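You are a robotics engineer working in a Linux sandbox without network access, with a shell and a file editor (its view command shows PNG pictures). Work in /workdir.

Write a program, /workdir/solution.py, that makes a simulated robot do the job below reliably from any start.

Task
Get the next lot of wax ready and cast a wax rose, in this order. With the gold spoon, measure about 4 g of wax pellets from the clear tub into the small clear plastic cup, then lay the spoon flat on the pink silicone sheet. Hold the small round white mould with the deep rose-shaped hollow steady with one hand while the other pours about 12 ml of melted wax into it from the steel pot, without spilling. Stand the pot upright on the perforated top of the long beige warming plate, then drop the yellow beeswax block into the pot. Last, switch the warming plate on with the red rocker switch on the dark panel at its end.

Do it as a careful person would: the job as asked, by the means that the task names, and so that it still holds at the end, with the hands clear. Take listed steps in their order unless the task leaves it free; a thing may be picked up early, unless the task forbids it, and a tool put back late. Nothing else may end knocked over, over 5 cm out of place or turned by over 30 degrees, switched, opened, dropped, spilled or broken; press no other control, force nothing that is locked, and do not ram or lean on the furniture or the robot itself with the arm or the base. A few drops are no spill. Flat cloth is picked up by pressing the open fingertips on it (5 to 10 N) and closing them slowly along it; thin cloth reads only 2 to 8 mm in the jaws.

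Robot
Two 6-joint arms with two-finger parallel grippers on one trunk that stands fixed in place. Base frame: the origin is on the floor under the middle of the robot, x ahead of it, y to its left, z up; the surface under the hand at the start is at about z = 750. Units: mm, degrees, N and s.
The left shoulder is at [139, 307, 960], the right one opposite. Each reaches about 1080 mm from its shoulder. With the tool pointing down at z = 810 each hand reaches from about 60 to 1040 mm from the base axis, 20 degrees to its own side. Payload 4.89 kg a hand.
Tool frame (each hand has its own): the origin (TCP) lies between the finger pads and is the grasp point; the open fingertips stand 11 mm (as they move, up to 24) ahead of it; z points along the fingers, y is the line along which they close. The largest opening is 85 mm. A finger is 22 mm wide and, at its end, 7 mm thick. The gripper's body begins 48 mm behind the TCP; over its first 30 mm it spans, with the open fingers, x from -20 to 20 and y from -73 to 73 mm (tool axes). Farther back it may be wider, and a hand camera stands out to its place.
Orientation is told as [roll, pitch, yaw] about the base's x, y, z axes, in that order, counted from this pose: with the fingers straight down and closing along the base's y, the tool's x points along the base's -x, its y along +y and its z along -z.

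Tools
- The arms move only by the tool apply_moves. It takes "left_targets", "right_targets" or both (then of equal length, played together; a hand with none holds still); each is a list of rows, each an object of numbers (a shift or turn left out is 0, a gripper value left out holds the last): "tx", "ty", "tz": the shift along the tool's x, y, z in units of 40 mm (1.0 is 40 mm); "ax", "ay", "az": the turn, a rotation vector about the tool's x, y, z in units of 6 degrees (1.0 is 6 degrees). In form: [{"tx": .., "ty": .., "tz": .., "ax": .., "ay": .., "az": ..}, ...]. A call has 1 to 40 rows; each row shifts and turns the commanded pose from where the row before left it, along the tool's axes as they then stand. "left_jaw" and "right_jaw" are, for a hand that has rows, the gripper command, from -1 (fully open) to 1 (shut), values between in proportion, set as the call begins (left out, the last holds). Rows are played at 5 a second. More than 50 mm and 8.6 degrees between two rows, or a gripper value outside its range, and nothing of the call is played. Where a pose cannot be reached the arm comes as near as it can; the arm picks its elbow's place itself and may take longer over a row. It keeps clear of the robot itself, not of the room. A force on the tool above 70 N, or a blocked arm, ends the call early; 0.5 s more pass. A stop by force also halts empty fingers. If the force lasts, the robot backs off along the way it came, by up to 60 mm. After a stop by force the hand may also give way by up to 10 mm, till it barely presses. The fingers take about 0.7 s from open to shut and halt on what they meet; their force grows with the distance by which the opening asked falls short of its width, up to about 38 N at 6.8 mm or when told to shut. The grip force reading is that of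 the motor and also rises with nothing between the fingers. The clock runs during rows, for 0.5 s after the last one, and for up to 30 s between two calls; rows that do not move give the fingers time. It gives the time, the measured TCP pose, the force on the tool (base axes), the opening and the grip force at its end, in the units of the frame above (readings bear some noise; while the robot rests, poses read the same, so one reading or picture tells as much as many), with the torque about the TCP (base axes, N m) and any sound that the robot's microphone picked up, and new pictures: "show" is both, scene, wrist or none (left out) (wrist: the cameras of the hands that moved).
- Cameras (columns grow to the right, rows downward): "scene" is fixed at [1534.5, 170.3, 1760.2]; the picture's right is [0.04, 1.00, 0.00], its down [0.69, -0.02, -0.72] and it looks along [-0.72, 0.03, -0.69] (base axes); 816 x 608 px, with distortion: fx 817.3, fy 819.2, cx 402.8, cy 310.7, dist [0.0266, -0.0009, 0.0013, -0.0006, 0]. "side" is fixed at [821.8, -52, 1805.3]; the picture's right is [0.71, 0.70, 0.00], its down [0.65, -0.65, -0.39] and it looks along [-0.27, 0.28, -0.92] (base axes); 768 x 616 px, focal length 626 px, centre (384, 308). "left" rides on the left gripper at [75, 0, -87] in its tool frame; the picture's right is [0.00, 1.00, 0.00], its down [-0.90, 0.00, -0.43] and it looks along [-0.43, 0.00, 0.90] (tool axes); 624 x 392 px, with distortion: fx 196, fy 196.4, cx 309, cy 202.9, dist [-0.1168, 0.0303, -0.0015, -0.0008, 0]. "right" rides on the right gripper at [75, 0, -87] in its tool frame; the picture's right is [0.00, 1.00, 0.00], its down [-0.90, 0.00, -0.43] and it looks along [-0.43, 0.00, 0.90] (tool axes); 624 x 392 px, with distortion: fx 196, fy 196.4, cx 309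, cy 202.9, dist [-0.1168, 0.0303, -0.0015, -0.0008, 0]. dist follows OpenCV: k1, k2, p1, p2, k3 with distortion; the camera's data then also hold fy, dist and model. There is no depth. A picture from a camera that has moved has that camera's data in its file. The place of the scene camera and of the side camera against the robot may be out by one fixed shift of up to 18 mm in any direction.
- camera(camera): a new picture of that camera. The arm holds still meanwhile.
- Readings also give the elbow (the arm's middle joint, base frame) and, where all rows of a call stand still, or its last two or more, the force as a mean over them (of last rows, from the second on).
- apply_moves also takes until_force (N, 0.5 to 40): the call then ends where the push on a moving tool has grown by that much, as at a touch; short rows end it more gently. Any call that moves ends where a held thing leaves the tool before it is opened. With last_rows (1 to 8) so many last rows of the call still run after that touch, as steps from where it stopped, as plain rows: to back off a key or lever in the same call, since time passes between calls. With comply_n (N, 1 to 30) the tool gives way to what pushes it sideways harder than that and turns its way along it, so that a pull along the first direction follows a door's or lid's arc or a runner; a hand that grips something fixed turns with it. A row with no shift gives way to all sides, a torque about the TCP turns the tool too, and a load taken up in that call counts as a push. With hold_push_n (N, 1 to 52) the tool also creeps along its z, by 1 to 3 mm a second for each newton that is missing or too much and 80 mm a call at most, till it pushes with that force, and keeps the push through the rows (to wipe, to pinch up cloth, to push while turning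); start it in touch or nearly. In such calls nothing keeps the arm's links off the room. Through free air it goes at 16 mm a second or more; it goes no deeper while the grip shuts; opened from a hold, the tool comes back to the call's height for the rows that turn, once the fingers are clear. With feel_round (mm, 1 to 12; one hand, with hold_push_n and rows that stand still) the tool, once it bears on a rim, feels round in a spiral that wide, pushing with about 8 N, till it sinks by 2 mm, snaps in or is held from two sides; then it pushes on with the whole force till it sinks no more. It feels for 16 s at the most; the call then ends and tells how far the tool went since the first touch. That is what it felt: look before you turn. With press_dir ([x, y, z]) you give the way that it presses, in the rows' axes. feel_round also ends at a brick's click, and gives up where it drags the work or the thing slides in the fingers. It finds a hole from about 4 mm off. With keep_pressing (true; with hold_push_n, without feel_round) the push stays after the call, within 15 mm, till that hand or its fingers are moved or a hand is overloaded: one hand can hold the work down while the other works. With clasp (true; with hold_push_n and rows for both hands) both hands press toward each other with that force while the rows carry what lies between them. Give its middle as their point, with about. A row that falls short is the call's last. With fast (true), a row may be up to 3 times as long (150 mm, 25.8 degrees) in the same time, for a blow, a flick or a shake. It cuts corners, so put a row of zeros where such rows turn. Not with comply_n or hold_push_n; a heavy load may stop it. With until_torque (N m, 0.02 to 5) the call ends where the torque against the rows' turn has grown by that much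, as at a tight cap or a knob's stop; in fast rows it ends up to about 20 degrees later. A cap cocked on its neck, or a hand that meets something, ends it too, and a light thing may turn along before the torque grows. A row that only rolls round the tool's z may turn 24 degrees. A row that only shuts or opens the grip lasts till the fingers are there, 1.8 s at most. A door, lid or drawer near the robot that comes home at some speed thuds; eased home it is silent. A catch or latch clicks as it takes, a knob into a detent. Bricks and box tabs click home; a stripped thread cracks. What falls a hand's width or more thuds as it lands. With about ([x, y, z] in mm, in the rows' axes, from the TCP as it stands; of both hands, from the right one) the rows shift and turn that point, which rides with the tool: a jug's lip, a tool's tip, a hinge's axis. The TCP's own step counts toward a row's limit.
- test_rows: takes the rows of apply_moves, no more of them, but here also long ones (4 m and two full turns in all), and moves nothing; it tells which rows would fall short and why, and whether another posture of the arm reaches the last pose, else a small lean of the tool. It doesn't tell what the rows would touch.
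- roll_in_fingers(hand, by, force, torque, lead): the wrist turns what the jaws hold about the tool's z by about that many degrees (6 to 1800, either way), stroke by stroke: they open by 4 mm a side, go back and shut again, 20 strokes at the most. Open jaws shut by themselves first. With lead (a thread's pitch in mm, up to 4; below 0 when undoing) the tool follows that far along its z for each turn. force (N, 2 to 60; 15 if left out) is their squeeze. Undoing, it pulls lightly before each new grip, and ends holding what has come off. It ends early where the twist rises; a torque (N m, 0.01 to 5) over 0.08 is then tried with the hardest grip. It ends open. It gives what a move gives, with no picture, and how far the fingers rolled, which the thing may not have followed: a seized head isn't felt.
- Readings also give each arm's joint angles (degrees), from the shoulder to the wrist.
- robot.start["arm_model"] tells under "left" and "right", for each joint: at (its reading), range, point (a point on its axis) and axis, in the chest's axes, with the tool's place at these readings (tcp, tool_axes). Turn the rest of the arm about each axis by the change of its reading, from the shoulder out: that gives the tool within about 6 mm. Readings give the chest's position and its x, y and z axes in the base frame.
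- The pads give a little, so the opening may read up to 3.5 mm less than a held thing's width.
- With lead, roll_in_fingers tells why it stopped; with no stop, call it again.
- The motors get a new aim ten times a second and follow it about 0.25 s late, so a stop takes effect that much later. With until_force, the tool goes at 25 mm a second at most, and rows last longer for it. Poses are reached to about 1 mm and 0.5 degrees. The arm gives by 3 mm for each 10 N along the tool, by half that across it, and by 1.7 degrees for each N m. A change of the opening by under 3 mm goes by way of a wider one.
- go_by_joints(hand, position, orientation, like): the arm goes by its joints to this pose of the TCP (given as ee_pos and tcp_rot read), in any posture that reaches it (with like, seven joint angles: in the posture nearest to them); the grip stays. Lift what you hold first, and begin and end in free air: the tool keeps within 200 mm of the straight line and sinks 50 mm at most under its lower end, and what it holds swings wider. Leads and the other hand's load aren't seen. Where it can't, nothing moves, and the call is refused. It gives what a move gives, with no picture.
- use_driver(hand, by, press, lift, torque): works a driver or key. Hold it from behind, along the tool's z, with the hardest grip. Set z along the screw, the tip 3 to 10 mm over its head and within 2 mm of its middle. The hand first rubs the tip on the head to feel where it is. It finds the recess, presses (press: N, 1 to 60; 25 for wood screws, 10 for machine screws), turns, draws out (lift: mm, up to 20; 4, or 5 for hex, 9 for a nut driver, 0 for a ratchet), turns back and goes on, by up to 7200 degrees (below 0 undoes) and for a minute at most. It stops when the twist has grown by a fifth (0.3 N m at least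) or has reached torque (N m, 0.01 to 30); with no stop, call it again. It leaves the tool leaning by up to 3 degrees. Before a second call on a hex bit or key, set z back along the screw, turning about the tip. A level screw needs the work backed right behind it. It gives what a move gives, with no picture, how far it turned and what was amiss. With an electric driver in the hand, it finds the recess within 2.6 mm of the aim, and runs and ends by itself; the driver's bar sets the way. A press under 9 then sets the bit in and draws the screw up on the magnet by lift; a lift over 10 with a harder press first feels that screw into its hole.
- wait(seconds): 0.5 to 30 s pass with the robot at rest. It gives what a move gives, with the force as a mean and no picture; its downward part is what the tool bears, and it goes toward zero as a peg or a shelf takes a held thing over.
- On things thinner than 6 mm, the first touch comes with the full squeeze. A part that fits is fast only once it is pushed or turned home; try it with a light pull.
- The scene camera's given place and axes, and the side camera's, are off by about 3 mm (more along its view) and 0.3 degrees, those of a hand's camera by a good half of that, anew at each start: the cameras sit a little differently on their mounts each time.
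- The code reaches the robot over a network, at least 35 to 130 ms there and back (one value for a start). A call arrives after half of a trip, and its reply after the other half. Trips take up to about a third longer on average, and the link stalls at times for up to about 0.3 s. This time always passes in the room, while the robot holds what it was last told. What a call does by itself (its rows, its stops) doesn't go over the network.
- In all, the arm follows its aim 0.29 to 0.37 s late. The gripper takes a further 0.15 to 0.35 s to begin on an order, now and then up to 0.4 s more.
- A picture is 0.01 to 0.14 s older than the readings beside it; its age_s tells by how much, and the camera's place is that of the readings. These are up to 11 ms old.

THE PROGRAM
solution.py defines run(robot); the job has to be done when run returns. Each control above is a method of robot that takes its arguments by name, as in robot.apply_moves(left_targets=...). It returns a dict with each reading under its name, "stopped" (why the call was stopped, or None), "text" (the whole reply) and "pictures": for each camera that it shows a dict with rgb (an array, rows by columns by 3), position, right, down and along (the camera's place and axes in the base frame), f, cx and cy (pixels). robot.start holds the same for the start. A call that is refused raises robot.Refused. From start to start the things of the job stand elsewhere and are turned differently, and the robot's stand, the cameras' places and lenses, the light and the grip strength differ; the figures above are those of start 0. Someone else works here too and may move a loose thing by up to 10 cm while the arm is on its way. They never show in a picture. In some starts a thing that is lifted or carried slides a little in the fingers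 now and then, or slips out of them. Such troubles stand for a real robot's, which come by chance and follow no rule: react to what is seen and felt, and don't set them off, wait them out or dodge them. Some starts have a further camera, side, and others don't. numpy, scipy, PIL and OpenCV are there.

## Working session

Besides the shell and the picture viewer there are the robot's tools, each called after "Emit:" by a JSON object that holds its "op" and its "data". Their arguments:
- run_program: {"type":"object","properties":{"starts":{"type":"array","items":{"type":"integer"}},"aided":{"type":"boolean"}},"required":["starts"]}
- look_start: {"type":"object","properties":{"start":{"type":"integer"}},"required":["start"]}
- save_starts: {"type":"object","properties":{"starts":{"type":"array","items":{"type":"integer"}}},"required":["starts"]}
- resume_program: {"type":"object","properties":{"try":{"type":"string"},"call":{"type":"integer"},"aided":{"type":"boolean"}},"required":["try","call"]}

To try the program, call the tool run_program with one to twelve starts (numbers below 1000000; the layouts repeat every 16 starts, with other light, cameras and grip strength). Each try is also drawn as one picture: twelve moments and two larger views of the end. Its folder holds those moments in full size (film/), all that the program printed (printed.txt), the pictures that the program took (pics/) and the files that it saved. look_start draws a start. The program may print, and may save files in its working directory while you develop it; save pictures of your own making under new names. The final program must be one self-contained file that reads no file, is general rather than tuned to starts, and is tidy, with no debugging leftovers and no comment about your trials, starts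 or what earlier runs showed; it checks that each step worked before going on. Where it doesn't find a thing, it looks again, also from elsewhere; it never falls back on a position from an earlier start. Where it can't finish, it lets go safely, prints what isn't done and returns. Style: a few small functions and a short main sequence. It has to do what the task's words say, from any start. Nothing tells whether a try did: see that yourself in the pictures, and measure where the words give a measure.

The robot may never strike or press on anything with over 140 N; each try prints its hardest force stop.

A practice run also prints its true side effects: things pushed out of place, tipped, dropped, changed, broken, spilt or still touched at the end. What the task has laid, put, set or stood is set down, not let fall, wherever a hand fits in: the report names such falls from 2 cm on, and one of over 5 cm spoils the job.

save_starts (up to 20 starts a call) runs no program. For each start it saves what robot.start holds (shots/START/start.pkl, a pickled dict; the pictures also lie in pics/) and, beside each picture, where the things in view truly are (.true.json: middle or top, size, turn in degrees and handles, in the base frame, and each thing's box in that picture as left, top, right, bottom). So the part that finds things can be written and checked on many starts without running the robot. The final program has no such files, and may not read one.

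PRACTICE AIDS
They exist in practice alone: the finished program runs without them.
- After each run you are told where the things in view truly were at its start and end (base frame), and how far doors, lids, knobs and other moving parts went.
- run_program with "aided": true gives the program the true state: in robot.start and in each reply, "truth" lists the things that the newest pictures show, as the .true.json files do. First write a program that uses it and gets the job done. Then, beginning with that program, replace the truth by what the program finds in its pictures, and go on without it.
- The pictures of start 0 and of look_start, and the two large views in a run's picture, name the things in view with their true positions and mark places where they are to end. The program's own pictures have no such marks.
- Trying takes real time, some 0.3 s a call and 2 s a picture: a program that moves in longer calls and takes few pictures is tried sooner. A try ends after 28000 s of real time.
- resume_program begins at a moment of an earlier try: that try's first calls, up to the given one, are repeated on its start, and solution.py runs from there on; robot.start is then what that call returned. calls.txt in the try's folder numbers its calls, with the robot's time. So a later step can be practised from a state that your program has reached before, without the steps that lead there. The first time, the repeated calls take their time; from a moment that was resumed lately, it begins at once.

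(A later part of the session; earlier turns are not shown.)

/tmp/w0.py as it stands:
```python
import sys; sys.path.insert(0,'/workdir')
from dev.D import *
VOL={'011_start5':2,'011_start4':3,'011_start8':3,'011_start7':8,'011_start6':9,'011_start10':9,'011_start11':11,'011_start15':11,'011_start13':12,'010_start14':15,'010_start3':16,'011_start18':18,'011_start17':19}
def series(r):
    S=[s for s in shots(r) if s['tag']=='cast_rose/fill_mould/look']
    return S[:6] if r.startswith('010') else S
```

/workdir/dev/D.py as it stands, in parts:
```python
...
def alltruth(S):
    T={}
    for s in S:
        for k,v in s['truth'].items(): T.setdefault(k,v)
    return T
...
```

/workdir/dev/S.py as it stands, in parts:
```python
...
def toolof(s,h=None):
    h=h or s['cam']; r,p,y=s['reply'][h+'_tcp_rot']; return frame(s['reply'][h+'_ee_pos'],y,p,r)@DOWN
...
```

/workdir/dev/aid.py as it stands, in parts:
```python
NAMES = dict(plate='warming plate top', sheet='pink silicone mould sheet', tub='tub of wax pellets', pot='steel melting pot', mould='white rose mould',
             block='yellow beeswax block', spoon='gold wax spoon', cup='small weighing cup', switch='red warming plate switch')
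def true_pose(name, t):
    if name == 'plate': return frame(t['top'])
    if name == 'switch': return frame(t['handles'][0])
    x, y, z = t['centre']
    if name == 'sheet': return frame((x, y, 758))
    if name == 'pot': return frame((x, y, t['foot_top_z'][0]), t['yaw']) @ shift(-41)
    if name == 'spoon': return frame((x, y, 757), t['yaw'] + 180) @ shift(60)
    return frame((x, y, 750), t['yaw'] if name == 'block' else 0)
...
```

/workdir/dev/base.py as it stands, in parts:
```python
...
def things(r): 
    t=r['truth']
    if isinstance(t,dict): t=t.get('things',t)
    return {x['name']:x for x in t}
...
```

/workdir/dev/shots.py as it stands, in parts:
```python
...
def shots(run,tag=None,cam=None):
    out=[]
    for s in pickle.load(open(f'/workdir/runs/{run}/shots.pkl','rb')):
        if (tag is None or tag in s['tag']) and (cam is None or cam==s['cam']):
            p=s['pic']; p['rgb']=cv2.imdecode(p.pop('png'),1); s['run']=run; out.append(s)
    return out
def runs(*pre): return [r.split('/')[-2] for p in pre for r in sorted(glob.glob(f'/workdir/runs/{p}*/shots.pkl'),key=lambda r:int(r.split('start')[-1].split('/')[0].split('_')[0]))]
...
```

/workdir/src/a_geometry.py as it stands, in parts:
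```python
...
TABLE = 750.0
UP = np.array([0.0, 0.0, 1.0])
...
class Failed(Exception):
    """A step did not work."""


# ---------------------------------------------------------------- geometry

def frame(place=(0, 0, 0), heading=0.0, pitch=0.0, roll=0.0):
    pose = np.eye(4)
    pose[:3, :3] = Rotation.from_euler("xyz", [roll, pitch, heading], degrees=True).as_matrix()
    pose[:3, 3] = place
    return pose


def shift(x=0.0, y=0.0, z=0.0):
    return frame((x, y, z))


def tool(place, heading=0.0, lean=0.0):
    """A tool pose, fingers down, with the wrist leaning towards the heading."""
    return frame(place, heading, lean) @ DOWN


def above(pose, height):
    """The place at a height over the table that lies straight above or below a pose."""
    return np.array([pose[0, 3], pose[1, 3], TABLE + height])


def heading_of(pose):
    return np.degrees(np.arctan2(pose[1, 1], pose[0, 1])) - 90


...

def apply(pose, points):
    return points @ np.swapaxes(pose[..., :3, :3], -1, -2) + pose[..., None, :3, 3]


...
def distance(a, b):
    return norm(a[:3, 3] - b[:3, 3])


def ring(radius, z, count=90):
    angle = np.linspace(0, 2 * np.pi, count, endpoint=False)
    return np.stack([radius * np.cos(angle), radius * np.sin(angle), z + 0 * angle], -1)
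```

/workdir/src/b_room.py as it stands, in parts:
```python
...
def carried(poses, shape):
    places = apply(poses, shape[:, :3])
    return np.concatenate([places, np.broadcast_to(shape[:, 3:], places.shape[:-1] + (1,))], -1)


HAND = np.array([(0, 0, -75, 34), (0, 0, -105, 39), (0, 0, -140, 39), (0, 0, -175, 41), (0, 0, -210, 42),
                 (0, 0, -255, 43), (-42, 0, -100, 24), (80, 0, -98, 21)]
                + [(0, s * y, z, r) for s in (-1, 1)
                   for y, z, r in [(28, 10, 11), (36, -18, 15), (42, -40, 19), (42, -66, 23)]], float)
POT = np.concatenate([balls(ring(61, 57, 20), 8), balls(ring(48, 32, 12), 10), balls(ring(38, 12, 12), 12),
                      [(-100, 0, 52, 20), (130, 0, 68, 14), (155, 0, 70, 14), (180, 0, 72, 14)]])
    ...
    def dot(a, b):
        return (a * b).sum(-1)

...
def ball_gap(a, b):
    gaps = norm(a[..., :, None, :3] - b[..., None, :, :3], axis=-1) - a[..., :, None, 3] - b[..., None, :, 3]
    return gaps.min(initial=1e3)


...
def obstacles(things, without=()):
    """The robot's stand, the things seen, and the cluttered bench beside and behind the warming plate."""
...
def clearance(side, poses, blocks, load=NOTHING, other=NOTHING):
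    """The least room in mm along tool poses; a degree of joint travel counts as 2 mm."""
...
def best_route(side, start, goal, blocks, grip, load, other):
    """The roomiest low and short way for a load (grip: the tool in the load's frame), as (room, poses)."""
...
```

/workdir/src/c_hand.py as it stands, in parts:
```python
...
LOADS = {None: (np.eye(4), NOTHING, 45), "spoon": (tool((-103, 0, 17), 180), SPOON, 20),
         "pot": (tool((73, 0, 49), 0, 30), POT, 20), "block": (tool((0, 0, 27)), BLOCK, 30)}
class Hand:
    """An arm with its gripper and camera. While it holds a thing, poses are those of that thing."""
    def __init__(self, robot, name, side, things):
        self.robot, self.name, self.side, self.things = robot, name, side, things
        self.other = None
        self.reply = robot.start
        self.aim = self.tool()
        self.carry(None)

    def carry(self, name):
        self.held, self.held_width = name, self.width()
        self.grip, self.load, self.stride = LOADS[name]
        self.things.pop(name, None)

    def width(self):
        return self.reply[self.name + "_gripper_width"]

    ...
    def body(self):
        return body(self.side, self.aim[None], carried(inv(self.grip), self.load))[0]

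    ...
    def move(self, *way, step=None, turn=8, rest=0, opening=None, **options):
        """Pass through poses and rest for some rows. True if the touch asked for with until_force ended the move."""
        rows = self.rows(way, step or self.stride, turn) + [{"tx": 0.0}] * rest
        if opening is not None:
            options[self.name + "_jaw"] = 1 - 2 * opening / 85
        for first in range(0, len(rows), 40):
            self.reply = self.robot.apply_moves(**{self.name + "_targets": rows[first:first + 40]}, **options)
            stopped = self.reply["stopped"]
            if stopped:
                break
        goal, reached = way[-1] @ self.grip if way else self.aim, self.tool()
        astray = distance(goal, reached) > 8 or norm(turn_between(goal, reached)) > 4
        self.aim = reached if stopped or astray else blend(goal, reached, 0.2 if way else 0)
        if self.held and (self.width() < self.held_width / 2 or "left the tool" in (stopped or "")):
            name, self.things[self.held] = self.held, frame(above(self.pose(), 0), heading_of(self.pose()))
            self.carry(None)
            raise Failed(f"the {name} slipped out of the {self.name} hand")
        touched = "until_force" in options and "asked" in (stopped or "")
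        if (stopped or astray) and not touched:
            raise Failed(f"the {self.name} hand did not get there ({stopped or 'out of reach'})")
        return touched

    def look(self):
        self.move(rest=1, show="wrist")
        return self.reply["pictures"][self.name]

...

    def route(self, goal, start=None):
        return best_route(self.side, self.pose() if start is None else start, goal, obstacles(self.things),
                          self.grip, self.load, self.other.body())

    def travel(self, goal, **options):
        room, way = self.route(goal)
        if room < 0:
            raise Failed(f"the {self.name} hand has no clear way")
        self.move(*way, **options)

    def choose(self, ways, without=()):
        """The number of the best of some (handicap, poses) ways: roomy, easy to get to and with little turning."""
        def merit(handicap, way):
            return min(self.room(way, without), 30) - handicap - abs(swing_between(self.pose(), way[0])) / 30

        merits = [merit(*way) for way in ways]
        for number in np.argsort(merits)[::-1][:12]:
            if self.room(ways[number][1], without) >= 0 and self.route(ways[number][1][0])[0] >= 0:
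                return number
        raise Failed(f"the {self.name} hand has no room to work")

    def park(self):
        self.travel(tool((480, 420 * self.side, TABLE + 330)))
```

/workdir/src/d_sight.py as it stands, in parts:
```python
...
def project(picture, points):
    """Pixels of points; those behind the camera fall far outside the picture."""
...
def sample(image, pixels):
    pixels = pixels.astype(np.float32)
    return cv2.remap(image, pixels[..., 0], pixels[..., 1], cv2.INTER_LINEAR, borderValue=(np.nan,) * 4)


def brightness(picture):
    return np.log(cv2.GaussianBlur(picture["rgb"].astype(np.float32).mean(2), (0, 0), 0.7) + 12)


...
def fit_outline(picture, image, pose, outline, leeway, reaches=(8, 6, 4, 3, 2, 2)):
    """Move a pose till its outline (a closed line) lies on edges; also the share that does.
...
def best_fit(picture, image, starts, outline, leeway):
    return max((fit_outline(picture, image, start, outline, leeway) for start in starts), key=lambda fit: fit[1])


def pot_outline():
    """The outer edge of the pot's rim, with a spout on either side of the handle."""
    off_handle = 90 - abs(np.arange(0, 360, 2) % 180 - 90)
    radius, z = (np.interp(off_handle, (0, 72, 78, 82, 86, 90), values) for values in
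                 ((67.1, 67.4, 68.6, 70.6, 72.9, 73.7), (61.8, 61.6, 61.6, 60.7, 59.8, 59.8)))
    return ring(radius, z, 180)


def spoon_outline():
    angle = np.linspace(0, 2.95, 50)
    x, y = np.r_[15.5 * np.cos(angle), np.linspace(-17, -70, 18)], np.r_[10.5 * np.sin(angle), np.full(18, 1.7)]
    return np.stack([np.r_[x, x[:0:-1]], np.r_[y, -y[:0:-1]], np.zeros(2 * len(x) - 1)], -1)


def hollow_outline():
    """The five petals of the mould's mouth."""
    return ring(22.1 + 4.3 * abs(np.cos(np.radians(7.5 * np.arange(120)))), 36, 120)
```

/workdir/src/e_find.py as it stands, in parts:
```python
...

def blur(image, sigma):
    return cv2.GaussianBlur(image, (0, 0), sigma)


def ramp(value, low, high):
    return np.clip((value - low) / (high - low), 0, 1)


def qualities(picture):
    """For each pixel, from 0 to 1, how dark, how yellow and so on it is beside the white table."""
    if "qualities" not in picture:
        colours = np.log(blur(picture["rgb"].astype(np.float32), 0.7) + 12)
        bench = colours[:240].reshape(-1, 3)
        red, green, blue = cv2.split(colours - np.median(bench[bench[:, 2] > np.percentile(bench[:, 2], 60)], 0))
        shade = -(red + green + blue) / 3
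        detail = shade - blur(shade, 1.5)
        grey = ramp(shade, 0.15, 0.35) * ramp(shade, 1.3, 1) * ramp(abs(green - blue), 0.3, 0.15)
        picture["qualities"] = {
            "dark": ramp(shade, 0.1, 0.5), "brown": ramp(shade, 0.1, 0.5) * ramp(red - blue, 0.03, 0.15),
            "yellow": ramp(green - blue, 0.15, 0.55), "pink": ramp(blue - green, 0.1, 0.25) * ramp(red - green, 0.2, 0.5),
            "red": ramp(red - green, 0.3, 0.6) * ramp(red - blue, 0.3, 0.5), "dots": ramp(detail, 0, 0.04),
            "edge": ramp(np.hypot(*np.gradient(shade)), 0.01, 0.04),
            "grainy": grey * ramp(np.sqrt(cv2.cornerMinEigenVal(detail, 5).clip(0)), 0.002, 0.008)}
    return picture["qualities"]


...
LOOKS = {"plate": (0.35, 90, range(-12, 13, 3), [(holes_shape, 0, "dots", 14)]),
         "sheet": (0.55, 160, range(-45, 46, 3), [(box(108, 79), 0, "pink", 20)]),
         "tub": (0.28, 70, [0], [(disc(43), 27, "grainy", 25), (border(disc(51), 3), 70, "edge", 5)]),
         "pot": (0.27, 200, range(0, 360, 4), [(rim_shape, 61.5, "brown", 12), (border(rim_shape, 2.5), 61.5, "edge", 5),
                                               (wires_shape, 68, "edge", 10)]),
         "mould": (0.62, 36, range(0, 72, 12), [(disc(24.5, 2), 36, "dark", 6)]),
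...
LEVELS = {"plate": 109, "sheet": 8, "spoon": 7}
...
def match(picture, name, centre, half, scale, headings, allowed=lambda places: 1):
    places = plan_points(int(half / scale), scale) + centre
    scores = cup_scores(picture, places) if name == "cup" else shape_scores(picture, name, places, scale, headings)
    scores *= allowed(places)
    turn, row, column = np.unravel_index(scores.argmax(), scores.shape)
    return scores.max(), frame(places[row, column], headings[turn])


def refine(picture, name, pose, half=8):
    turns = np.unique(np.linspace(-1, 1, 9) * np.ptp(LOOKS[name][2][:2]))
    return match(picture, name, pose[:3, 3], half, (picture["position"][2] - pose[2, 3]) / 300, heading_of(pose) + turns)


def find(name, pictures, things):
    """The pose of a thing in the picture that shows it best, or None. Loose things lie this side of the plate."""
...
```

```bash
cd /workdir && python - <<'EOF'
p='src/a_geometry.py'; s=open(p).read()
s=s.replace('''    """A step did not work."""

''','''    """A step did not work."""


class NoRoom(Failed):
    """A move was not begun, for want of a clear way."""

''')
s=s.replace('''def apply(pose, points):''','''def level(pose, height):
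    """A pose set level at a height over the table."""
    return frame(above(pose, height), heading_of(pose))


def apply(pose, points):''')
open(p,'w').write(s)

p='src/c_hand.py'; s=open(p).read()
s=s.replace('raise Failed(f"the {self.name} hand has no clear way")','raise NoRoom(f"the {self.name} hand has no clear way")').replace('raise Failed(f"the {self.name} hand has no room to work")','raise NoRoom(f"the {self.name} hand has no room to work")')
s=s.replace("self.held, frame(above(self.pose(), 0), heading_of(self.pose()))","self.held, level(self.pose(), 0)")
s=s.replace('''        merits = [merit(*way) for way in ways]
        for number in np.argsort(merits)[::-1][:12]:
            if self.room(ways[number][1], without) >= 0 and self.route(ways[number][1][0])[0] >= 0:
                return number
''','''        for _, way in sorted(ways, key=lambda way: -merit(*way))[:12]:
            if self.room(way, without) >= 0 and self.route(way[0])[0] >= 0:
                return np.array(way)
''').replace('"""The number of the best of some','"""The best of some')
s=s.replace('''    def route(self, goal, start=None):
        return best_route(self.side, self.pose() if start is None else start, goal, obstacles(self.things),
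                          self.grip, self.load, self.other.body())
''','''    def route(self, goal):
        return best_route(self.side, self.pose(), goal, obstacles(self.things), self.grip, self.load, self.other.body())
''')
s=s.replace('''        self.travel(tool((480, 420 * self.side, TABLE + 330)))
''','''        rest = tool((480, 420 * self.side, TABLE + 330))
        if distance(rest, self.aim) > 20:
            self.travel(rest)
''')
open(p,'w').write(s)

p='src/d_sight.py'; s=open(p).read()
s=s.replace('''def brightness(picture):
    return np.log(cv2.GaussianBlur(picture["rgb"].astype(np.float32).mean(2), (0, 0), 0.7) + 12)
''','''def blur(image, sigma):
    return cv2.GaussianBlur(image, (0, 0), sigma)


def ramp(value, low, high):
    return np.clip((value - low) / (high - low), 0, 1)


def colours(picture, sigma):
    return np.log(blur(picture["rgb"].astype(np.float32), sigma) + 12)


def brightness(picture):
    return np.log(blur(picture["rgb"].astype(np.float32).mean(2), 0.7) + 12)
''')
open(p,'w').write(s)

p='src/e_find.py'; s=open(p).read()
a=s.index('def blur'); b=s.index('def qualities'); s=s[:a]+s[b:]
s=s.replace('''        colours = np.log(blur(picture["rgb"].astype(np.float32), 0.7) + 12)
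        bench = colours[:240].reshape(-1, 3)
        red, green, blue = cv2.split(colours - np''','''        image = colours(picture, 0.7)
        bench = image[:240].reshape(-1, 3)
        red, green, blue = cv2.split(image - np''')
s+='''

def find_near(name, picture, pose, half=20):
    score, pose = refine(picture, name, pose, half)
    return pose if score > LOOKS[name][0] else None


def find_rim(picture, pose):
    """The exact pose of the pot where it stands upright near a pose, or None."""
    starts = [pose @ shift(x, y) for x in (-14, 0, 14) for y in (-14, 0, 14)]
    fit, share = best_fit(picture, brightness(picture), starts, pot_outline(), [4, 4, 2, 0.01, 0.01, 2])
    return level(fit, pose[2, 3] - TABLE) if share > 0.5 else None


def find_close(name, picture, things):
    """The pose of a thing in a picture from close by, or None."""
    if name == "switch":
        return find_near(name, picture, things["plate"] @ shift(60, 169, -73))
    if name == "pot" and name in things and things[name][2, 3] > TABLE + 50:
        return find_rim(picture, things[name])
    pose = find(name, [picture], things)
    return find_rim(picture, pose) if name == "pot" and pose is not None else pose


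# ---------------------------------------------------------------- measuring

def spoonful(hand):
    """Measure how the level spoon sits in the fingers; gives the grams of pellets, from how much gold they hide."""
    picture, nominal = hand.look(), hand.tool() @ inv(LOADS["spoon"][0])
    gold, bowl = ramp(colours(picture, 0.6) @ np.float32([1, 0, -1]), 0.3, 1.3), hand.tool() @ inv(hand.grip)
    starts = [bowl] + [bowl @ shift(x, 0, z) for x in (-8, 0, 8) for z in (-24, -12, 12)]
    fit, share = best_fit(picture, gold / 2, starts, spoon_outline(), [3, 2, 2, 0.1, 0.1, 0.1])
    if share > 0.5:
        x, y, z = (inv(nominal) @ fit)[:3, 3]
        bowl, hand.grip = fit, inv(frame((x, y, z), pitch=np.degrees(np.arctan2(-z, 103 + x)))) @ LOADS["spoon"][0]
    elif share < 0.2:
        raise Failed("the spoon's bowl is not seen")
    inside = np.array([ring(radius, 0) * (15, 10, 1) for radius in np.sqrt(np.linspace(0.02, 0.98, 25))])
    hidden = np.mean(sample(gold, project(picture, apply(bowl, inside))) < 0.15)
    return PELLET * np.interp(hidden, (0.05, 0.06, 0.35, 0.62, 0.88, 1), (0, 1, 9, 23, 33, 37))


def wax_cast(hand):
    """Measure where the held mould stands; gives the ml of wax in it, from the height of the tinted line on its far wall."""
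    picture = hand.look()
    _, mould = match(picture, "mould", hand.things["mould"][:3, 3], 9, 0.5, range(0, 72, 4))
    mould, share = fit_outline(picture, brightness(picture), mould, hollow_outline(), [3, 3, 4, 0.01, 0.01, 5], (5, 4, 3, 2, 2))
    if share < 0.6:
        raise Failed("the mould's hollow is not seen")
    hand.things["mould"] = level(mould, 0)
    camera, heights = apply(inv(mould), np.array([picture["position"]]))[0] * (1, 1, 0), np.arange(12, 34, 0.25)
    far = ring(1, 0, 60) @ camera < 0.3 * norm(camera)
    tint = colours(picture, 0.8) @ np.float32([-0.7, 1, -0.3])
    rings = [sample(tint, project(picture, apply(mould, np.array([ring(21 + out, z, 60)[far] for z in heights])))).mean(1)
             for out in (-1.8, -0.9, 0.9, 1.8)]
    line = np.dot((0.5, 0.5, -0.5, -0.5), rings)
    return np.interp(heights[line.argmax()], (13, 15.3, 21.4, 30), (1, 2.6, 8, 19)) if line.max() > 0.007 else 0


def pot_sag(hand):
    """Measure how the pot hangs in the fingers; gives the mm that it has slid down in them."""
    picture, pot = hand.look(), hand.tool() @ inv(hand.grip)
    nominal = hand.tool() @ inv(LOADS["pot"][0]) @ shift(68, 0, 60)
    starts = [nominal @ frame((0, 0, -sag), pitch=-droop) @ shift(-68, 0, -60)
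              for sag in (-8, 0, 10, 20, 30) for droop in (-8, -2, 4, 10, 16)]
    fit, share = best_fit(picture, brightness(picture), [pot] + starts, pot_outline(), [3, 2, 3, 1, 3, 1])
    moved = norm(apply(fit, pot_outline()) - apply(pot, pot_outline()), axis=1).max()
    if share > 0.62 and moved > 3:
        pot, hand.grip = fit, inv(fit) @ hand.tool()
    return -(inv(nominal) @ pot @ shift(68, 0, 60))[2, 3]
'''
s=s.replace("# ---------------------------------------------------------------- measuring\n\n","# ---------------------------------------------------------------- measuring\n\nPELLET = 0.04  # grams\n\n\n")
open(p,'w').write(s)
EOF
cat > src/f_steps.py <<'EOF'

# ---------------------------------------------------------------- looking, taking and setting down

HEADINGS = range(0, 360, 15)


def lookout(x, y, heading=0.0, height=330):
    """The upright tool pose whose camera is straight above a place."""
    return tool((x, y, TABLE + height), heading) @ shift(-75)


def survey(job):
    """Look the bench over from above; what is not found so is sought from closer by."""
    pictures = []
    for hand, x, y in [(job.right, 450, -50), (job.right, 450, -280), (job.left, 450, 480), (job.left, 450, 230), (job.left, 780, 340)]:
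        hand.travel(lookout(x, y))
        pictures.append(hand.look())
    for name in ("plate", "sheet", "tub", "pot", "mould", "block", "spoon", "cup"):
        pose = find(name, pictures, job.things)
        if pose is not None:
            job.things[name] = pose
        else:
            hand = job.right if name in ("pot", "mould") else job.left
            hand.other.park()
            locate(hand, name)


def search(hand, name):
    """Pictures from where the hand is, then from around a thing's last place, then from all over the bench."""
    yield hand.look()
    places = [(x, y) for y in (340, 520, 160, -20, -200, -360)[::hand.side] for x in (560, 400, 760)]
    if name in hand.things:
        last = hand.things[name][:2, 3]
        places = [last + aside for aside in ((0, 0), (0, 110), (110, 0), (0, -110), (-110, 0))] + places
    for x, y in places:
        try:
            hand.travel(hand.choose([(0, [lookout(x, y, heading, 260) @ inv(hand.grip)]) for heading in HEADINGS])[0])
        except NoRoom:
            continue
        yield hand.look()


def locate(hand, name):
    for picture in search(hand, name):
        pose = find_close(name, picture, hand.things)
        if pose is not None:
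            hand.things[name] = pose
            return picture
    raise Failed(f"the {name} was not found")


def approach(hand, name, ways, **options):
    """Go to the start of the best of some ways laid out in a thing's frame, till a look finds the thing unmoved."""
    for _ in range(5):
        expected = hand.things[name]
        way = hand.choose([(handicap, expected @ way) for handicap, way in ways], (name,))
        hand.travel(way[0], **options)
        locate(hand, name)
        way = hand.things[name] @ inv(expected) @ way
        if distance(way[0], hand.pose()) < 15:
            return way
    raise Failed(f"the {name} does not stay put")


def pick_up(hand, name, turns, hover, opening, widths, lift):
    """Grip a thing and lift it. The turns are (handicap, degrees) for the grips that will do."""
    if hand.held == name:
        return
    hand.other.park()
    grip = LOADS[name][0]
    grips = [(handicap, frame(grip[:3, 3], turn) @ shift(*-grip[:3, 3]) @ grip) for handicap, turn in turns]
    way = approach(hand, name, [(handicap, [pose @ shift(z=-hover), pose @ shift(z=-25), pose]) for handicap, pose in grips],
                   opening=opening)
    hand.move(*way[:2], step=20)
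    if name == "spoon":
        hand.move(way[2] @ shift(z=-7), step=10)
        hand.move(way[2] @ shift(z=5), step=1.5, until_force=2)
    elif hand.move(way[2], step=10, until_force=4):
        raise Failed(f"the {hand.name} hand met something on its way to the {name}")
    hand.move(rest=6, opening=0)
    if not widths[0] < hand.width() < widths[1]:
        raise Failed(f"the {hand.name} hand missed the {name}")
    hand.carry(name)
    hand.move(shift(z=lift) @ hand.pose(), step=10)


def set_down(hand, pose):
    """Lower what is held till it touches, let go and draw back."""
    if not (hand.move(shift(z=12) @ pose, step=5, until_force=4) or hand.move(shift(z=-20) @ pose, step=1.5, until_force=2.5)):
        raise Failed(f"the {hand.held} touched nothing")
    let_go(hand, pose)


def let_go(hand, pose):
    hand.things[hand.held] = level(hand.pose(), pose[2, 3] - TABLE)
    hand.carry(None)
    hand.move(rest=5, opening=hand.width() + 16)
    hand.move(hand.aim @ shift(z=-80), step=15)


def put_aside(hand):
    """Set what is held down on the nearest free place of the table."""
    start, far_edge = hand.pose(), hand.things["plate"][0, 3] - 160
    places = [frame((x, y, TABLE + LEVELS.get(hand.held, 0)), heading_of(start) + turn)
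              for x in far_edge - np.array([0, 60, 120, 180]) for y in range(-300, 550, 60) for turn in (0, -60, 60)]
    way = hand.choose([(distance(place, start) / 20, [shift(z=45) @ place, place]) for place in places])
    hand.travel(way[0], turn=5)
    set_down(hand, way[1])


def withdraw(hand):
    """Come clear of the work: an empty hand opens and draws back, a load is raised and set level."""
    pose = hand.pose()
    if hand.held == "pot":
        hand.move(level(pose, pose[2, 3] - TABLE + 30), step=10, turn=3)
    elif hand.held:
        hand.move(shift(z=80) @ pose, level(pose, pose[2, 3] - TABLE + 80), step=10, turn=4)
    elif pose[2, 3] < TABLE + 200:
        hand.move(rest=5, opening=min(hand.width() + 20, 85))
        hand.move(pose @ shift(z=-30), shift(z=45) @ pose @ shift(z=-65), step=15)


# ---------------------------------------------------------------- the pellets

def bowl_path(heading, stages):
    """Spoon poses over a vessel from (distance past its middle, height, nose-down pitch)."""
    return frame(heading=heading) @ np.array([frame((ahead, 0, height), pitch=pitch) for ahead, height, pitch in stages])


SCOOP = [(42, 110, 0), (-5, 100, 40), (-5, 80, 55), (-5, 40, 55), (8, 19, 55), (20, 18, 41), (22, 30, 34), (22, 45, 25),
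         (22, 65, 10), (22, 88, 0)]
TIP_IN = [(42, 95, 0), (-3, 80, 0), (-3, 58, 0), (-3, 50, 25), (-3, 45, 45), (-3, 42, 70), (-3, 70, 55)]


def take_spoon(hand):
    pick_up(hand, "spoon", [(2 * abs(turn), turn) for turn in (0, -7, 7, -12, 12)], 100, 22, (2.5, 9), 70)
    return spoonful(hand)


def scoop(hand, at_most):
    """Take a spoonful from the tub and tip back what is too much; gives its grams."""
    way = approach(hand, "tub", [(0, bowl_path(heading, SCOOP)) for heading in HEADINGS])
    spoonful(hand)
    hand.move(*way[1:4], step=15)
    hand.move(*way[4:8], step=6, turn=3)
    hand.move(*way[8:], step=10, turn=4)
    grams = spoonful(hand)
    for pitch in range(28, 70, 4):
        if grams <= at_most:
            break
        hand.move(way[-1] @ frame((-22, 0, -18), pitch=20), way[-1] @ frame((-22, 0, -26), pitch=pitch), step=10, turn=4, rest=2)
        hand.move(way[-1] @ frame((-22, 0, -18), pitch=20), way[-1], step=10, turn=4)
        grams = spoonful(hand)
    return grams


def tip_into_cup(job):
    """Empty the spoon into the cup and count what went in."""
    hand = job.left
    way = approach(hand, "cup", [(0, bowl_path(heading, TIP_IN)) for heading in HEADINGS])
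    grams = spoonful(hand)
    hand.move(*way[1:3], step=12)
    hand.move(*way[3:6], step=10, turn=4, rest=3)
    job.grams += grams
    hand.move(way[6], way[0], step=15)
    job.grams -= spoonful(hand)


def measure_pellets(job):
    take_spoon(job.left)
    for _ in range(12):
        if job.grams > 3.65:
            locate(job.left, "cup")
            return
        if scoop(job.left, 4.35 - job.grams) > 0.05:
            tip_into_cup(job)
    raise Failed("the spoon takes up too little")


def lay_spoon(job):
    hand = job.left
    take_spoon(hand)
    ways = [(abs(turn) / 2, [frame((0, 0, height), end + turn) @ shift(60) for height in (110, 40)])
            for end in (0, 180) for turn in (0, -15, 15, -30, 30)]
    way = approach(hand, "sheet", ways)
    spoonful(hand)
    hand.move(*way, step=15)
    set_down(hand, shift(z=-33) @ way[1])
    if find_near("spoon", hand.look(), job.things["spoon"]) is None:
        raise Failed("the spoon is not seen on the sheet")


# ---------------------------------------------------------------- the casting

def pouring(mould, azimuth, spout, tilt, back=0.0):
    """The pot tilted over one spout (1 or -1), whose lip points along the azimuth at the mould's middle."""
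    height = np.interp(tilt, (0, 25, 42, 60), (106, 88, 65, 57))
    return frame(above(mould, height), azimuth) @ shift(-back) @ frame(heading=-90 * spout, roll=-spout * tilt) @ shift(0, -63 * spout, -61)


def pour_path(mould, azimuth, spout, tilt):
    return np.array([pouring(mould, azimuth, spout, *stage) for stage in ((0, 70), (25, 45), (42, 0), (tilt, 0))])


def hold_path(mould, azimuth):
    hold = tool(above(mould, 23), azimuth, 62) @ shift(z=-5)
    return np.array([shift(z=45) @ hold @ shift(z=-65), shift(z=3) @ hold @ shift(z=-55), hold])


def plan_casting(left, right):
    """From where to pour and from where to hold the mould, so that the arms have room and the pot stays over the table."""
    mould, blocks = left.things["mould"], obstacles(left.things, ("mould",))
    load, plans = carried(inv(right.grip), POT), []
    for spout, azimuth in itertools.product((1, -1), range(0, 360, 10)):
        way = pour_path(mould, azimuth, spout, 58)
        tools, overhang = way @ right.grip, max(left.things["plate"][0, 3] - 410 - way[0, 0, 3], 0)
        room = clearance(right.side, tools, blocks, load)
        for aside in (-15, 0, 15, 30, 45, 60) if room > 0 else ():
            hold = hold_path(mould, azimuth + spout * aside)
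            least = min(room, clearance(left.side, hold, blocks, other=body(right.side, tools).reshape(-1, 4)),
                        ball_gap(carried(hold[-1], HAND), carried(tools, load).reshape(-1, 4)) + 15)
            plans.append((least / (1 + overhang / 50), azimuth, spout, azimuth + spout * aside))
    for room, azimuth, spout, hold_azimuth in sorted(plans, reverse=True)[:40]:
        if room > 0 and right.route(pouring(mould, azimuth, spout, 0, 70))[0] >= 0:
            return azimuth, spout, hold_azimuth
    raise NoRoom("there is no room to pour")


def take_pot(hand):
    """Have the pot level and well in hand; if it has slid, set it down and grip it anew."""
    for _ in range(3):
        pick_up(hand, "pot", [(3 * abs(turn), turn) for turn in (0, -6, 6)], 70, 52, (30, 42), 45)
        sag = pot_sag(hand)
        hand.move(level(hand.pose(), max(hand.pose()[2, 3] - TABLE, 45)), step=10, turn=3)
        if sag < MOST_SAG:
            return
        hand.other.park()
        put_aside(hand)
    raise Failed("the pot keeps sliding in the fingers")


def hold_mould(left, right):
    """Bring the pot beside the mould and close the free hand round it; gives the pour's azimuth and spout."""
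    for _ in range(4):
        left.park()
        expected = left.things["mould"]
        azimuth, spout, hold_azimuth = plan_casting(left, right)
        right.travel(pouring(expected, azimuth, spout, 0, 70), turn=5)
        left.travel(hold_path(expected, hold_azimuth)[0], opening=85)
        locate(left, "mould")
        way = hold_path(left.things["mould"], hold_azimuth)
        if distance(way[0], left.pose()) < 15:
            left.move(way[1], step=15)
            if left.move(way[2], step=10, until_force=4):
                raise Failed("the left hand met something on its way to the mould")
            left.move(rest=7, opening=60)
            if left.width() < 61.5:
                raise Failed("the left hand missed the mould")
            return azimuth, spout
    raise Failed("the mould does not stay put")


def pour_once(hand, azimuth, spout, tilt):
    """Tilt the pot over the mould till the wax has run, and right it again. Nothing runs yet where the grip is checked."""
    way = pour_path(hand.things["mould"], azimuth, spout, tilt)
    for stages in (way[:1], way[:3]):
        hand.move(*stages, step=12, turn=3)
        if pot_sag(hand) > MOST_SAG:
            raise Failed("the pot slid in the fingers")
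    hand.move(way[2], step=5, turn=2)
    hand.move(way[3], turn=0.6, rest=20)
    hand.move(way[2], turn=2, rest=3)
    hand.move(way[1], way[0], step=12, turn=3)


def cast_rose(job):
    """Pour a little further each time, till the mould holds enough."""
    take_pot(job.right)
    azimuth, spout = hold_mould(job.left, job.right)
    volume, tilt = wax_cast(job.left), 49
    while volume < 10.7:
        if tilt > 57:
            raise Failed("too little wax runs from the pot")
        pour_once(job.right, azimuth, spout, tilt)
        volume = wax_cast(job.left)
        tilt += np.clip((12 - volume) / 4.5, 0.5, 2.2)
    withdraw(job.left)


# ---------------------------------------------------------------- the warming plate

def stand_pot(job):
    hand = job.right
    job.left.park()
    take_pot(hand)
    way = hand.choose([(30 * (20 < heading < 160), [job.things["plate"] @ frame((0, 0, 30), heading)]) for heading in HEADINGS], ("plate",))
    hand.travel(way[0], turn=5)
    pot_sag(hand)
    hand.move(way[0], step=10, turn=3)
    set_down(hand, shift(z=-30) @ way[0])
    locate(hand, "pot")
    if distance(job.things["pot"], job.things["plate"]) > 20:
        raise Failed("the pot does not stand in the middle of the plate")


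def drop_block(job):
    hand = job.left
    pick_up(hand, "block", [(0, 0), (0, 180)], 90, 50, (24, 35), 45)
    way = approach(hand, "pot", [(0, [frame(heading=heading) @ shift(*place) for place in ((50, 0, 110), (0, 0, 85), (0, 0, 20))])
                                 for heading in HEADINGS])
    hand.move(*way[1:], step=15)
    let_go(hand, way[2])
    hand.move(way[0] @ LOADS["block"][0])
    if match(hand.look(), "block", job.things["pot"][:3, 3] + 3 * UP, 30, 1, LOOKS["block"][2])[0] < 0.4:
        raise Failed("the block is not seen in the pot")


def switch_on(job):
    hand = job.left
    job.things["switch"] = job.things["plate"] @ shift(60, 169, -73)
    press = tool((0, 0, 0), 90, 45) @ shift(-11, 0, -24)
    way = approach(hand, "switch", [(0, [shift(0, y, z) @ press for y, z in ((50, 25), (15, 0), (-10, 0))])], opening=50)
    hand.move(way[1], step=15, rest=3, opening=0)
    hand.move(way[2], step=1.5, until_force=8)
    clicked = "click" in hand.reply["text"]
    hand.move(way[1], way[0], step=15)
    if not clicked:
        raise Failed("the switch did not click")


# ---------------------------------------------------------------- the job

STEPS = [(survey, "find the things"), (measure_pellets, "measure 4 g of pellets into the cup"),
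         (lay_spoon, "lay the spoon on the sheet"), (cast_rose, "pour 12 ml of wax into the mould"),
         (stand_pot, "stand the pot on the plate"), (drop_block, "drop the block into the pot"),
         (switch_on, "switch the plate on")]


class Job:
    """The hands, the things seen, and how far the work has come."""

    def __init__(self, robot):
        self.robot, self.things, self.grams = robot, {}, 0.0
        self.left, self.right = Hand(robot, "left", 1, self.things), Hand(robot, "right", -1, self.things)
        self.left.other, self.right.other = self.right, self.left

    def works(self, action, subject):
        try:
            action(subject)
            return True
        except (Failed, self.robot.Refused) as trouble:
            print(f"{action.__name__}: {trouble}")
            return False

    def attempt(self, step):
        for _ in range(5):
            if self.works(step, self):
                return True
            for hand in (self.right, self.left):
                self.works(withdraw, hand)
        return False

    def clear_hands(self):
        for hand in sorted((self.left, self.right), key=lambda hand: bool(hand.held)):
            if not hand.held or self.works(put_aside, hand):
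                self.works(Hand.park, hand)


def run(robot):
    job, to_do = Job(robot), list(STEPS)
    while to_do and job.attempt(to_do[0][0]):
        to_do.pop(0)
    job.clear_hands()
    if to_do:
        print("Not done:", "; ".join(words for _, words in to_do))
EOF
sed -i 's/^PELLET = 0.04  # grams/PELLET = 0.04  # grams\nMOST_SAG = 15  # how far the pot may slide in the fingers before it is gripped anew/' src/e_find.py
cat src/*.py > /tmp/sol.py; python -m pyflakes /tmp/sol.py 2>/dev/null; python -c "exec(open('/tmp/sol.py').read())"; cat runs/010_start0/log.txt | sed -n '1,12p'; grep -h click runs/010*/log.txt | cut -c1-330; cat /tmp/cache.py
```

```text
1 1.9 survey/travel r 6 [524.3, -49.8, 1080.2] [0.0, -0.1, 0.0] F [0.9, 0.2, -0.5] w 85.1 0.0 
2 2.8 survey/look r 1 [524.5, -49.9, 1080.1] [0.0, -0.1, 0.0] F [-0.7, 0.5, 0.1] w 85.1 0.1 
3 5.3 survey/travel r 9 [526.5, -280.2, 1080.1] [0.1, -0.1, 0.0] F [-0.7, 0.6, 0.9] w 85.1 0.1 
4 6.1 survey/look r 1 [526.5, -280.4, 1080.0] [0.0, -0.1, 0.0] F [0.5, -0.6, -0.4] w 85.1 0.0 
5 8.0 survey/travel l 6 [524.9, 479.9, 1079.8] [0.0, 0.0, 0.0] F [0.2, 0.2, 0.2] w 85.2 0.0 
6 8.9 survey/look l 1 [524.8, 479.7, 1079.8] [0.0, 0.0, 0.0] F [-1.0, 0.1, 0.4] w 85.2 0.1 
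7 11.6 survey/travel l 10 [524.8, 229.7, 1079.7] [0.0, 0.0, 0.0] F [0.5, 0.9, 0.5] w 85.2 0.0 
8 12.4 survey/look l 1 [524.9, 230.0, 1079.7] [0.0, 0.0, 0.0] F [-0.5, 0.9, 0.3] w 85.2 0.1 
9 15.5 survey/travel l 12 [857.7, 341.5, 1079.9] [0.0, 0.1, 0.0] F [-0.5, 0.7, -0.5] w 85.2 0.0 
10 16.4 survey/look l 1 [857.7, 341.2, 1080.2] [0.0, 0.0, 0.0] F [0.2, 0.2, 0.5] w 85.2 0.0 
11 18.5 measure_pellets/park/travel r 7 [480.4, -420.9, 1081.3] [0.1, -0.1, 0.0] F [0.4, 0.2, -0.4] w 85.1 0.0 
12 24.4 measure_pellets/pick_up/approach/travel l 23 [354.4, 355.4, 874.5] [0.1, 0.1, 85.9] F [0.4, -0.6, -0.1] w 21.7 0.1 
182 475.3 switch_on l 16 [837.6, 438.3, 796.5] [-0.1, 45.0, 89.7] F [-0.4, 1.6, -0.1] w 0.0 30.4 ['heard: click', "stopped in row 16 (left hand): the force on the tool changed by as much as was asked; the commanded pose now lies on the row's line, as far along as the tool got"]
184 491.9 switch_on l 16 [836.4, 438.7, 795.2] [0.1, 45.0, 89.8] F [0.5, 2.3, 1.2] w 0.0 17.6 ['heard: click', "stopped in row 16 (left hand): the force on the tool changed by as much as was asked; the commanded pose now lies on the row's line, as far along as the tool got"]
185 499.3 switch_on l 16 [887.5, 438.7, 795.8] [0.1, 45.0, 89.9] F [-0.1, -0.1, 0.4] w 0.0 27.6 ['heard: click', "stopped in row 16 (left hand): the force on the tool changed by as much as was asked; the commanded pose now lies on the row's line, as far along as the tool got"]
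184 485.4 switch_on l 16 [787.2, 438.3, 797.1] [0.3, 44.8, 90.2] F [-0.4, 1.4, -0.7] w 0.0 13.1 ['heard: click', "stopped in row 16 (left hand): the force on the tool changed by as much as was asked; the commanded pose now lies on the row's line, as far along as the tool got"]
import sys; sys.path.insert(0,'/workdir')
from dev.D import *
import pickle
VIEW=dict(plate=[],sheet=['lay_spoon/approach'],tub=['scoop/approach'],pot=['take_pot/pick_up','drop_block/approach'],mould=['hold_mould/locate'],block=['drop_block/pick_up'],spoon=['measure_pellets/pick_up'],cup=['tip_into_cup/approach'])
def cases(name,maxoff=32,pre=('010','011')):
    for r in runs(*pre):
        S=shots(r); T=alltruth(S)
        for s in S:
            if not ('survey' in s['tag'] or any(v in s['tag'] for v in VIEW[name])): continue
            P=tp(s,name)
            if P is None:
                if NAMES[name] not in T: continue
                P=true_pose(name,T[NAMES[name]])
            p=s['pic']; o=offn(p,P[:3,3]); uv=project(p,P[:3,3]+[0,0,40*(name!='plate')])
            if o>maxoff or uv[1]<20: continue
            yield r.split('start')[1],s,P,o,{n:true_pose(n,{**T,**s['truth']}[NAMES[n]]) for n in NAMES if NAMES[n] in T}
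```

```bash
cd /workdir && grep -h "asked" runs/01[012]*/log.txt | awk '{print $3}' | sort | uniq -c; grep -h "stopped" runs/01[012]*/log.txt | grep -v asked | cut -c1-300 | head; python - <<'EOF'
p='src/e_find.py'; s=open(p).read()
a=s.index('def find_near'); b=s.index('def find_rim')
s=s[:a]+'''def find_near(name, picture, pose):
    score, pose = refine(picture, name, match(picture, name, pose[:3, 3], 30, 1.5, LOOKS[name][2])[1])
    return pose if score > LOOKS[name][0] else None


'''+s[b:]
a=s.index('def find_close'); b=s.index('# ---------------------------------------------------------------- measuring')
s=s[:a]+'''def find_close(name, picture, things):
    """The pose of a thing in a picture from close by, or None. What lies off the table is sought near its last place."""
    raised = name in things and things[name][2, 3] > TABLE + LEVELS.get(name, 0) + 4
    pose = things[name] if raised else find(name, [picture], things)
    if name == "pot" and pose is not None:
        return find_rim(picture, pose)
    return find_near(name, picture, pose) if raised else pose


'''+s[b:]
open(p,'w').write(s)
p='src/f_steps.py'; s=open(p).read()
s=s.replace('''    set_down(hand, shift(z=-33) @ way[1])
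    if find_near("spoon", hand.look(), job.things["spoon"]) is None:
        raise Failed("the spoon is not seen on the sheet")
''','''    set_down(hand, shift(z=-33) @ way[1])
    locate(hand, "spoon")
    if distance(job.things["spoon"] @ shift(-60), job.things["sheet"]) > 40:
        raise Failed("the spoon does not lie in the middle of the sheet")
''')
s=s.replace('''    let_go(hand, way[2])
    hand.move(way[0] @ LOADS["block"][0])
    if match(hand.look(), "block", job.things["pot"][:3, 3] + 3 * UP, 30, 1, LOOKS["block"][2])[0] < 0.4:
        raise Failed("the block is not seen in the pot")
''','''    let_go(hand, shift(z=-17) @ way[2])
    hand.move(way[0] @ LOADS["block"][0])
    locate(hand, "block")
''')
s=s.replace('''    hand.move(way[1], step=15, rest=3, opening=0)
    hand.move(way[2], step=1.5, until_force=8)
    clicked = "click" in hand.reply["text"]
    hand.move(way[1], way[0], step=15)
    if not clicked:
''','''    clicks = hand.clicks
    hand.move(way[1], step=15, rest=3, opening=0)
    hand.move(way[2], step=1.5, until_force=8)
    hand.move(way[1], way[0], step=15)
    if hand.clicks == clicks:
''')
s=s.replace('''    if distance(job.things["pot"], job.things["plate"]) > 20:
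        raise Failed("the pot does not stand in the middle of the plate")
''','''    if distance(job.things["pot"], job.things["plate"]) > 20:
        raise Failed("the pot does not stand in the middle of the plate")
''')
s=s.replace('''def switch_on(job):
    hand = job.left
''','''def switch_on(job):
    hand = job.left
''')
open(p,'w').write(s)
p='src/c_hand.py'; s=open(p).read()
s=s.replace('''        self.other = None
        self.reply = robot.start
''','''        self.other, self.reply, self.clicks = None, robot.start, 0
''').replace('''            stopped = self.reply["stopped"]
''','''            self.clicks += "click" in self.reply["text"]
            stopped = self.reply["stopped"]
''')
open(p,'w').write(s)
EOF
cat > /tmp/t2.py <<'EOF'
import sys; sys.path.insert(0,'/workdir')
from dev.D import *
import dev.S as M, time
last=[]; _r=M.refine
def ref(*a):
    x=_r(*a); last.append(x[0]); return x
M.refine=ref
for r in runs('010'):
    S=shots(r); T=alltruth(S); g=lambda t:[s for s in S if s['tag'].startswith(t)]
    pl=find('plate',[x['pic'] for x in g('survey')],{}); print(r,'plate %.2f'%max(last),(inv(pl)@true_pose('plate',T[NAMES['plate']]))[:3,3],round(heading_of(pl),1),end=' ')
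    s=g('lay_spoon/look')[0]; P=tp(s,'spoon')@shift(z=8); Q=find_close('spoon',s['pic'],{'spoon':P@shift(4,3)}); print('spoon %.2f'%last[-1],(inv(P)@Q)[:2,3],end=' ')
    if not g('switch_on'): print(); continue
    s=g('drop_block/look')[0]; Q=find_close('block',s['pic'],{'block':tp(s,'pot')@shift(z=3)}); print('block %.2f'%last[-1],end=' ')
    s=g('switch_on')[0]; P=tp(s,'switch'); Q=find_close('switch',s['pic'],{'switch':pl@shift(60,169,-73)}); print('switch %.2f'%last[-1],(Q-P)[:3,3],(pl@shift(60,169,-73)-P)[:3,3])
class H:
    def __init__(h,s,grip,things={}): h.s=s; h.grip=grip; h.things=things
    def look(h): return h.s['pic']
    def tool(h): return toolof(h.s)
for r in runs('010'):
    grip=LOADS['spoon'][0]; out=[]; t=time.time()
    for s in shots(r,'measure_pellets')[1:]:
        h=H(s,grip); out.append('%.0f(%.0f)'%(spoonful(h)/PELLET,(LOADS['spoon'][0]@inv(h.grip))[2,3])); grip=h.grip
    print(r,' '.join(out),'%.1f'%(time.time()-t))
exec(open('/tmp/w0.py').read().split('import *')[1])
for r,v in VOL.items(): print(r,v,[round(float(wax_cast(H(b,None,{'mould':tp(b,'mould')@shift(4,-3)}))),1) for b in series(r)])
for r in runs('010','011'):
    grip=LOADS['pot'][0]; out=[]
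    for s in shots(r,cam='right'):
        if s['held']=='pot': h=H(s,grip); out.append('%.0f%s'%(pot_sag(h),'*' if h.grip is not grip else '')); grip=h.grip
    print(r,' '.join(out))
EOF
python /tmp/t2.py
```

```text
      6 lay_spoon/set_down
      6 measure_pellets/pick_up
      5 stand_pot/set_down
      4 switch_on
29 65.3 cast_rose/fill_mould/pour_once r 16 [421.5, -442.0, 846.8] [-31.4, 29.0, -76.2] F [-0.1, 1.1, -0.8] w 0.1 18.8 ['stopped in row 13 (right hand): the held thing left the tool; the commanded pose is now the measured one']
010_start0 plate 0.74 [0.8 1.4 0. ] 0.0 spoon 0.76 [0.1 0.6] block 0.91 switch 0.68 [ 0.7 -0.4  0. ] [-0.8 -1.4  0. ]
010_start1 plate 0.91 [-0.4  0.2  0. ] 0.0 spoon 0.69 [-2.  0.] block 0.90 switch 0.66 [ 1.4 -1.7  0. ] [ 0.4 -0.2  0. ]
010_start2 plate 0.91 [-1.1 -0.1  0. ] 0.0 spoon 0.73 [-3.5  2.1] block 0.90 switch 0.61 [ 3.1 -1.4  0. ] [1.1 0.1 0. ]
010_start3 plate 0.91 [ 3.5 -1.1  0. ] 0.0 spoon 0.77 [1.9 0. ] 
010_start9 plate 0.91 [ 2.4 -1.6  0. ] 0.0 spoon 0.76 [ 1.  -1.5] 
010_start14 plate 0.91 [-1.  -0.8  0. ] 0.0 spoon 0.77 [-5.3  0.5] block 0.90 switch 0.58 [ 0.5 -0.2  0. ] [1.  0.8 0. ]
010_start0 0(-0) 34(-1) 34(-2) 34(-2) 0(-2) 0(-2) 30(3) 31(-0) 31(-0) 3(1) 3(0) 24(0) 24(-1) 24(-1) 3(0) 3(-1) 23(3) 25(2) 26(1) 26(1) 26(1) 23(1) 15(1) 14(1) 14(0) 14(0) 0(0) 4.4
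010_start1 0(0) 33(0) 34(0) 34(0) 2(-1) 2(2) 31(-0) 31(-1) 31(-1) 0(-2) 0(1) 30(2) 31(0) 31(0) 0(0) 0(2) 27(2) 27(2) 26(2) 24(2) 23(2) 22(2) 21(4) 18(2) 19(0) 19(1) 0(-1) 5.2
010_start2 0(-5) 32(-3) 32(-3) 33(-13) 0(0) 0(-5) 25(-3) 25(-4) 25(-4) 0(-4) 0(-4) 25(-15) 25(-14) 26(-14) 0(-2) 0(-4) 23(-0) 23(-3) 23(-3) 23(-3) 23(-3) 18(-3) 18(-3) 19(-4) 19(-6) 19(-4) 0(-4) 6.3
010_start3 0(1) 29(-1) 31(-13) 31(-11) 3(-11) 3(-11) 33(-4) 34(-12) 34(-9) 0(-14) 0(-13) 33(-4) 33(-11) 33(-8) 0(-7) 0(-8) 22(-8) 21(-7) 20(-7) 17(-9) 11(-9) 10(-9) 7(-9) 3(-9) 2(-15) 2(-13) 0(-13) 5.8
010_start9 0(-1) 32(-1) 32(-3) 32(-3) 1(-2) 2(-5) 23(3) 23(-6) 23(-2) 1(-5) 2(-8) 25(-5) 25(-7) 25(-6) 0(-6) 0(-14) 24(-1) 22(-3) 21(-3) 20(-6) 20(-6) 5(-10) 5(-10) 4(-7) 5(-16) 5(-15) 0(-15) 8.6
010_start14 0(-3) 32(-3) 31(-14) 31(-14) 0(-2) 0(-7) 34(-20) 35(-20) 35(-20) 0(-6) 0(-12) 27(-4) 28(-10) 28(-10) 0(-8) 0(-10) 30(-4) 29(-7) 26(-5) 27(-7) 25(-7) 15(-7) 13(-6) 7(-7) 8(-8) 8(-8) 0(-8) 5.1
011_start5 2 [0.0, 0.0, 2.4]
011_start4 3 [0.0, 0.0, 3.2]
011_start8 3 [0.0, 0.0, 2.2, 2.2, 2.6]
011_start7 8 [0.0, 0.0, 1.5, 8.1]
011_start6 9 [0.0, 0.0, 1.9, 9.1]
011_start10 9 [0.0, 0.0, 4.1, 7.6, 8.8]
011_start11 11 [0.0, 0.0, 6.1, 10.7]
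011_start15 11 [0.0, 0.0, 0.0, 3.9, 6.5, 9.7, 11.0]
011_start13 12 [0.0, 0.0, 0.0, 0.0, 6.8, 11.0, 12.0]
010_start14 15 [0.0, 0.0, 0.0, 0.0, 3.7, 14.8]
010_start3 16 [0.0, 0.0, 0.0, 0.0, 9.1, 15.2]
011_start18 18 [0.0, 0.0, 0.0, 18.7]
011_start17 19 [0.0, 0.0, 3.9, 19.0]
010_start0 -2* -2 -2 -2 -2 -2 -2* -2
010_start1 -0* -0 -0 -0 -0 -0 -0 -0
010_start2 -1* -1 -1 -1 -1 -1 -1 -1
010_start3 1* 1 1 1 1 -9* -9 -2*
010_start9 6* 6 6 6 6 6 6 6
010_start14 4* 4 4 4 4 4 6* 6
011_start4 1* 1 1 1
011_start5 -4* -4 -4 -4*
011_start6 2* 2 2* 2 2*
011_start7 0* 0 0 -2* -2
011_start8 -0 -0 -2* -2 -2 -2
011_start10 -0 0 0 -0 1* 1
011_start11 2* 2 2 2 4*
011_start12 -5* -5
011_start13 2* 2 2 2 2 2 2 2
011_start15 -1* -1 -1 -1 -1 -1 -1 -1
011_start17 -3* -3 -3 -3 -3
011_start18 0* 0 0 0 0*
```

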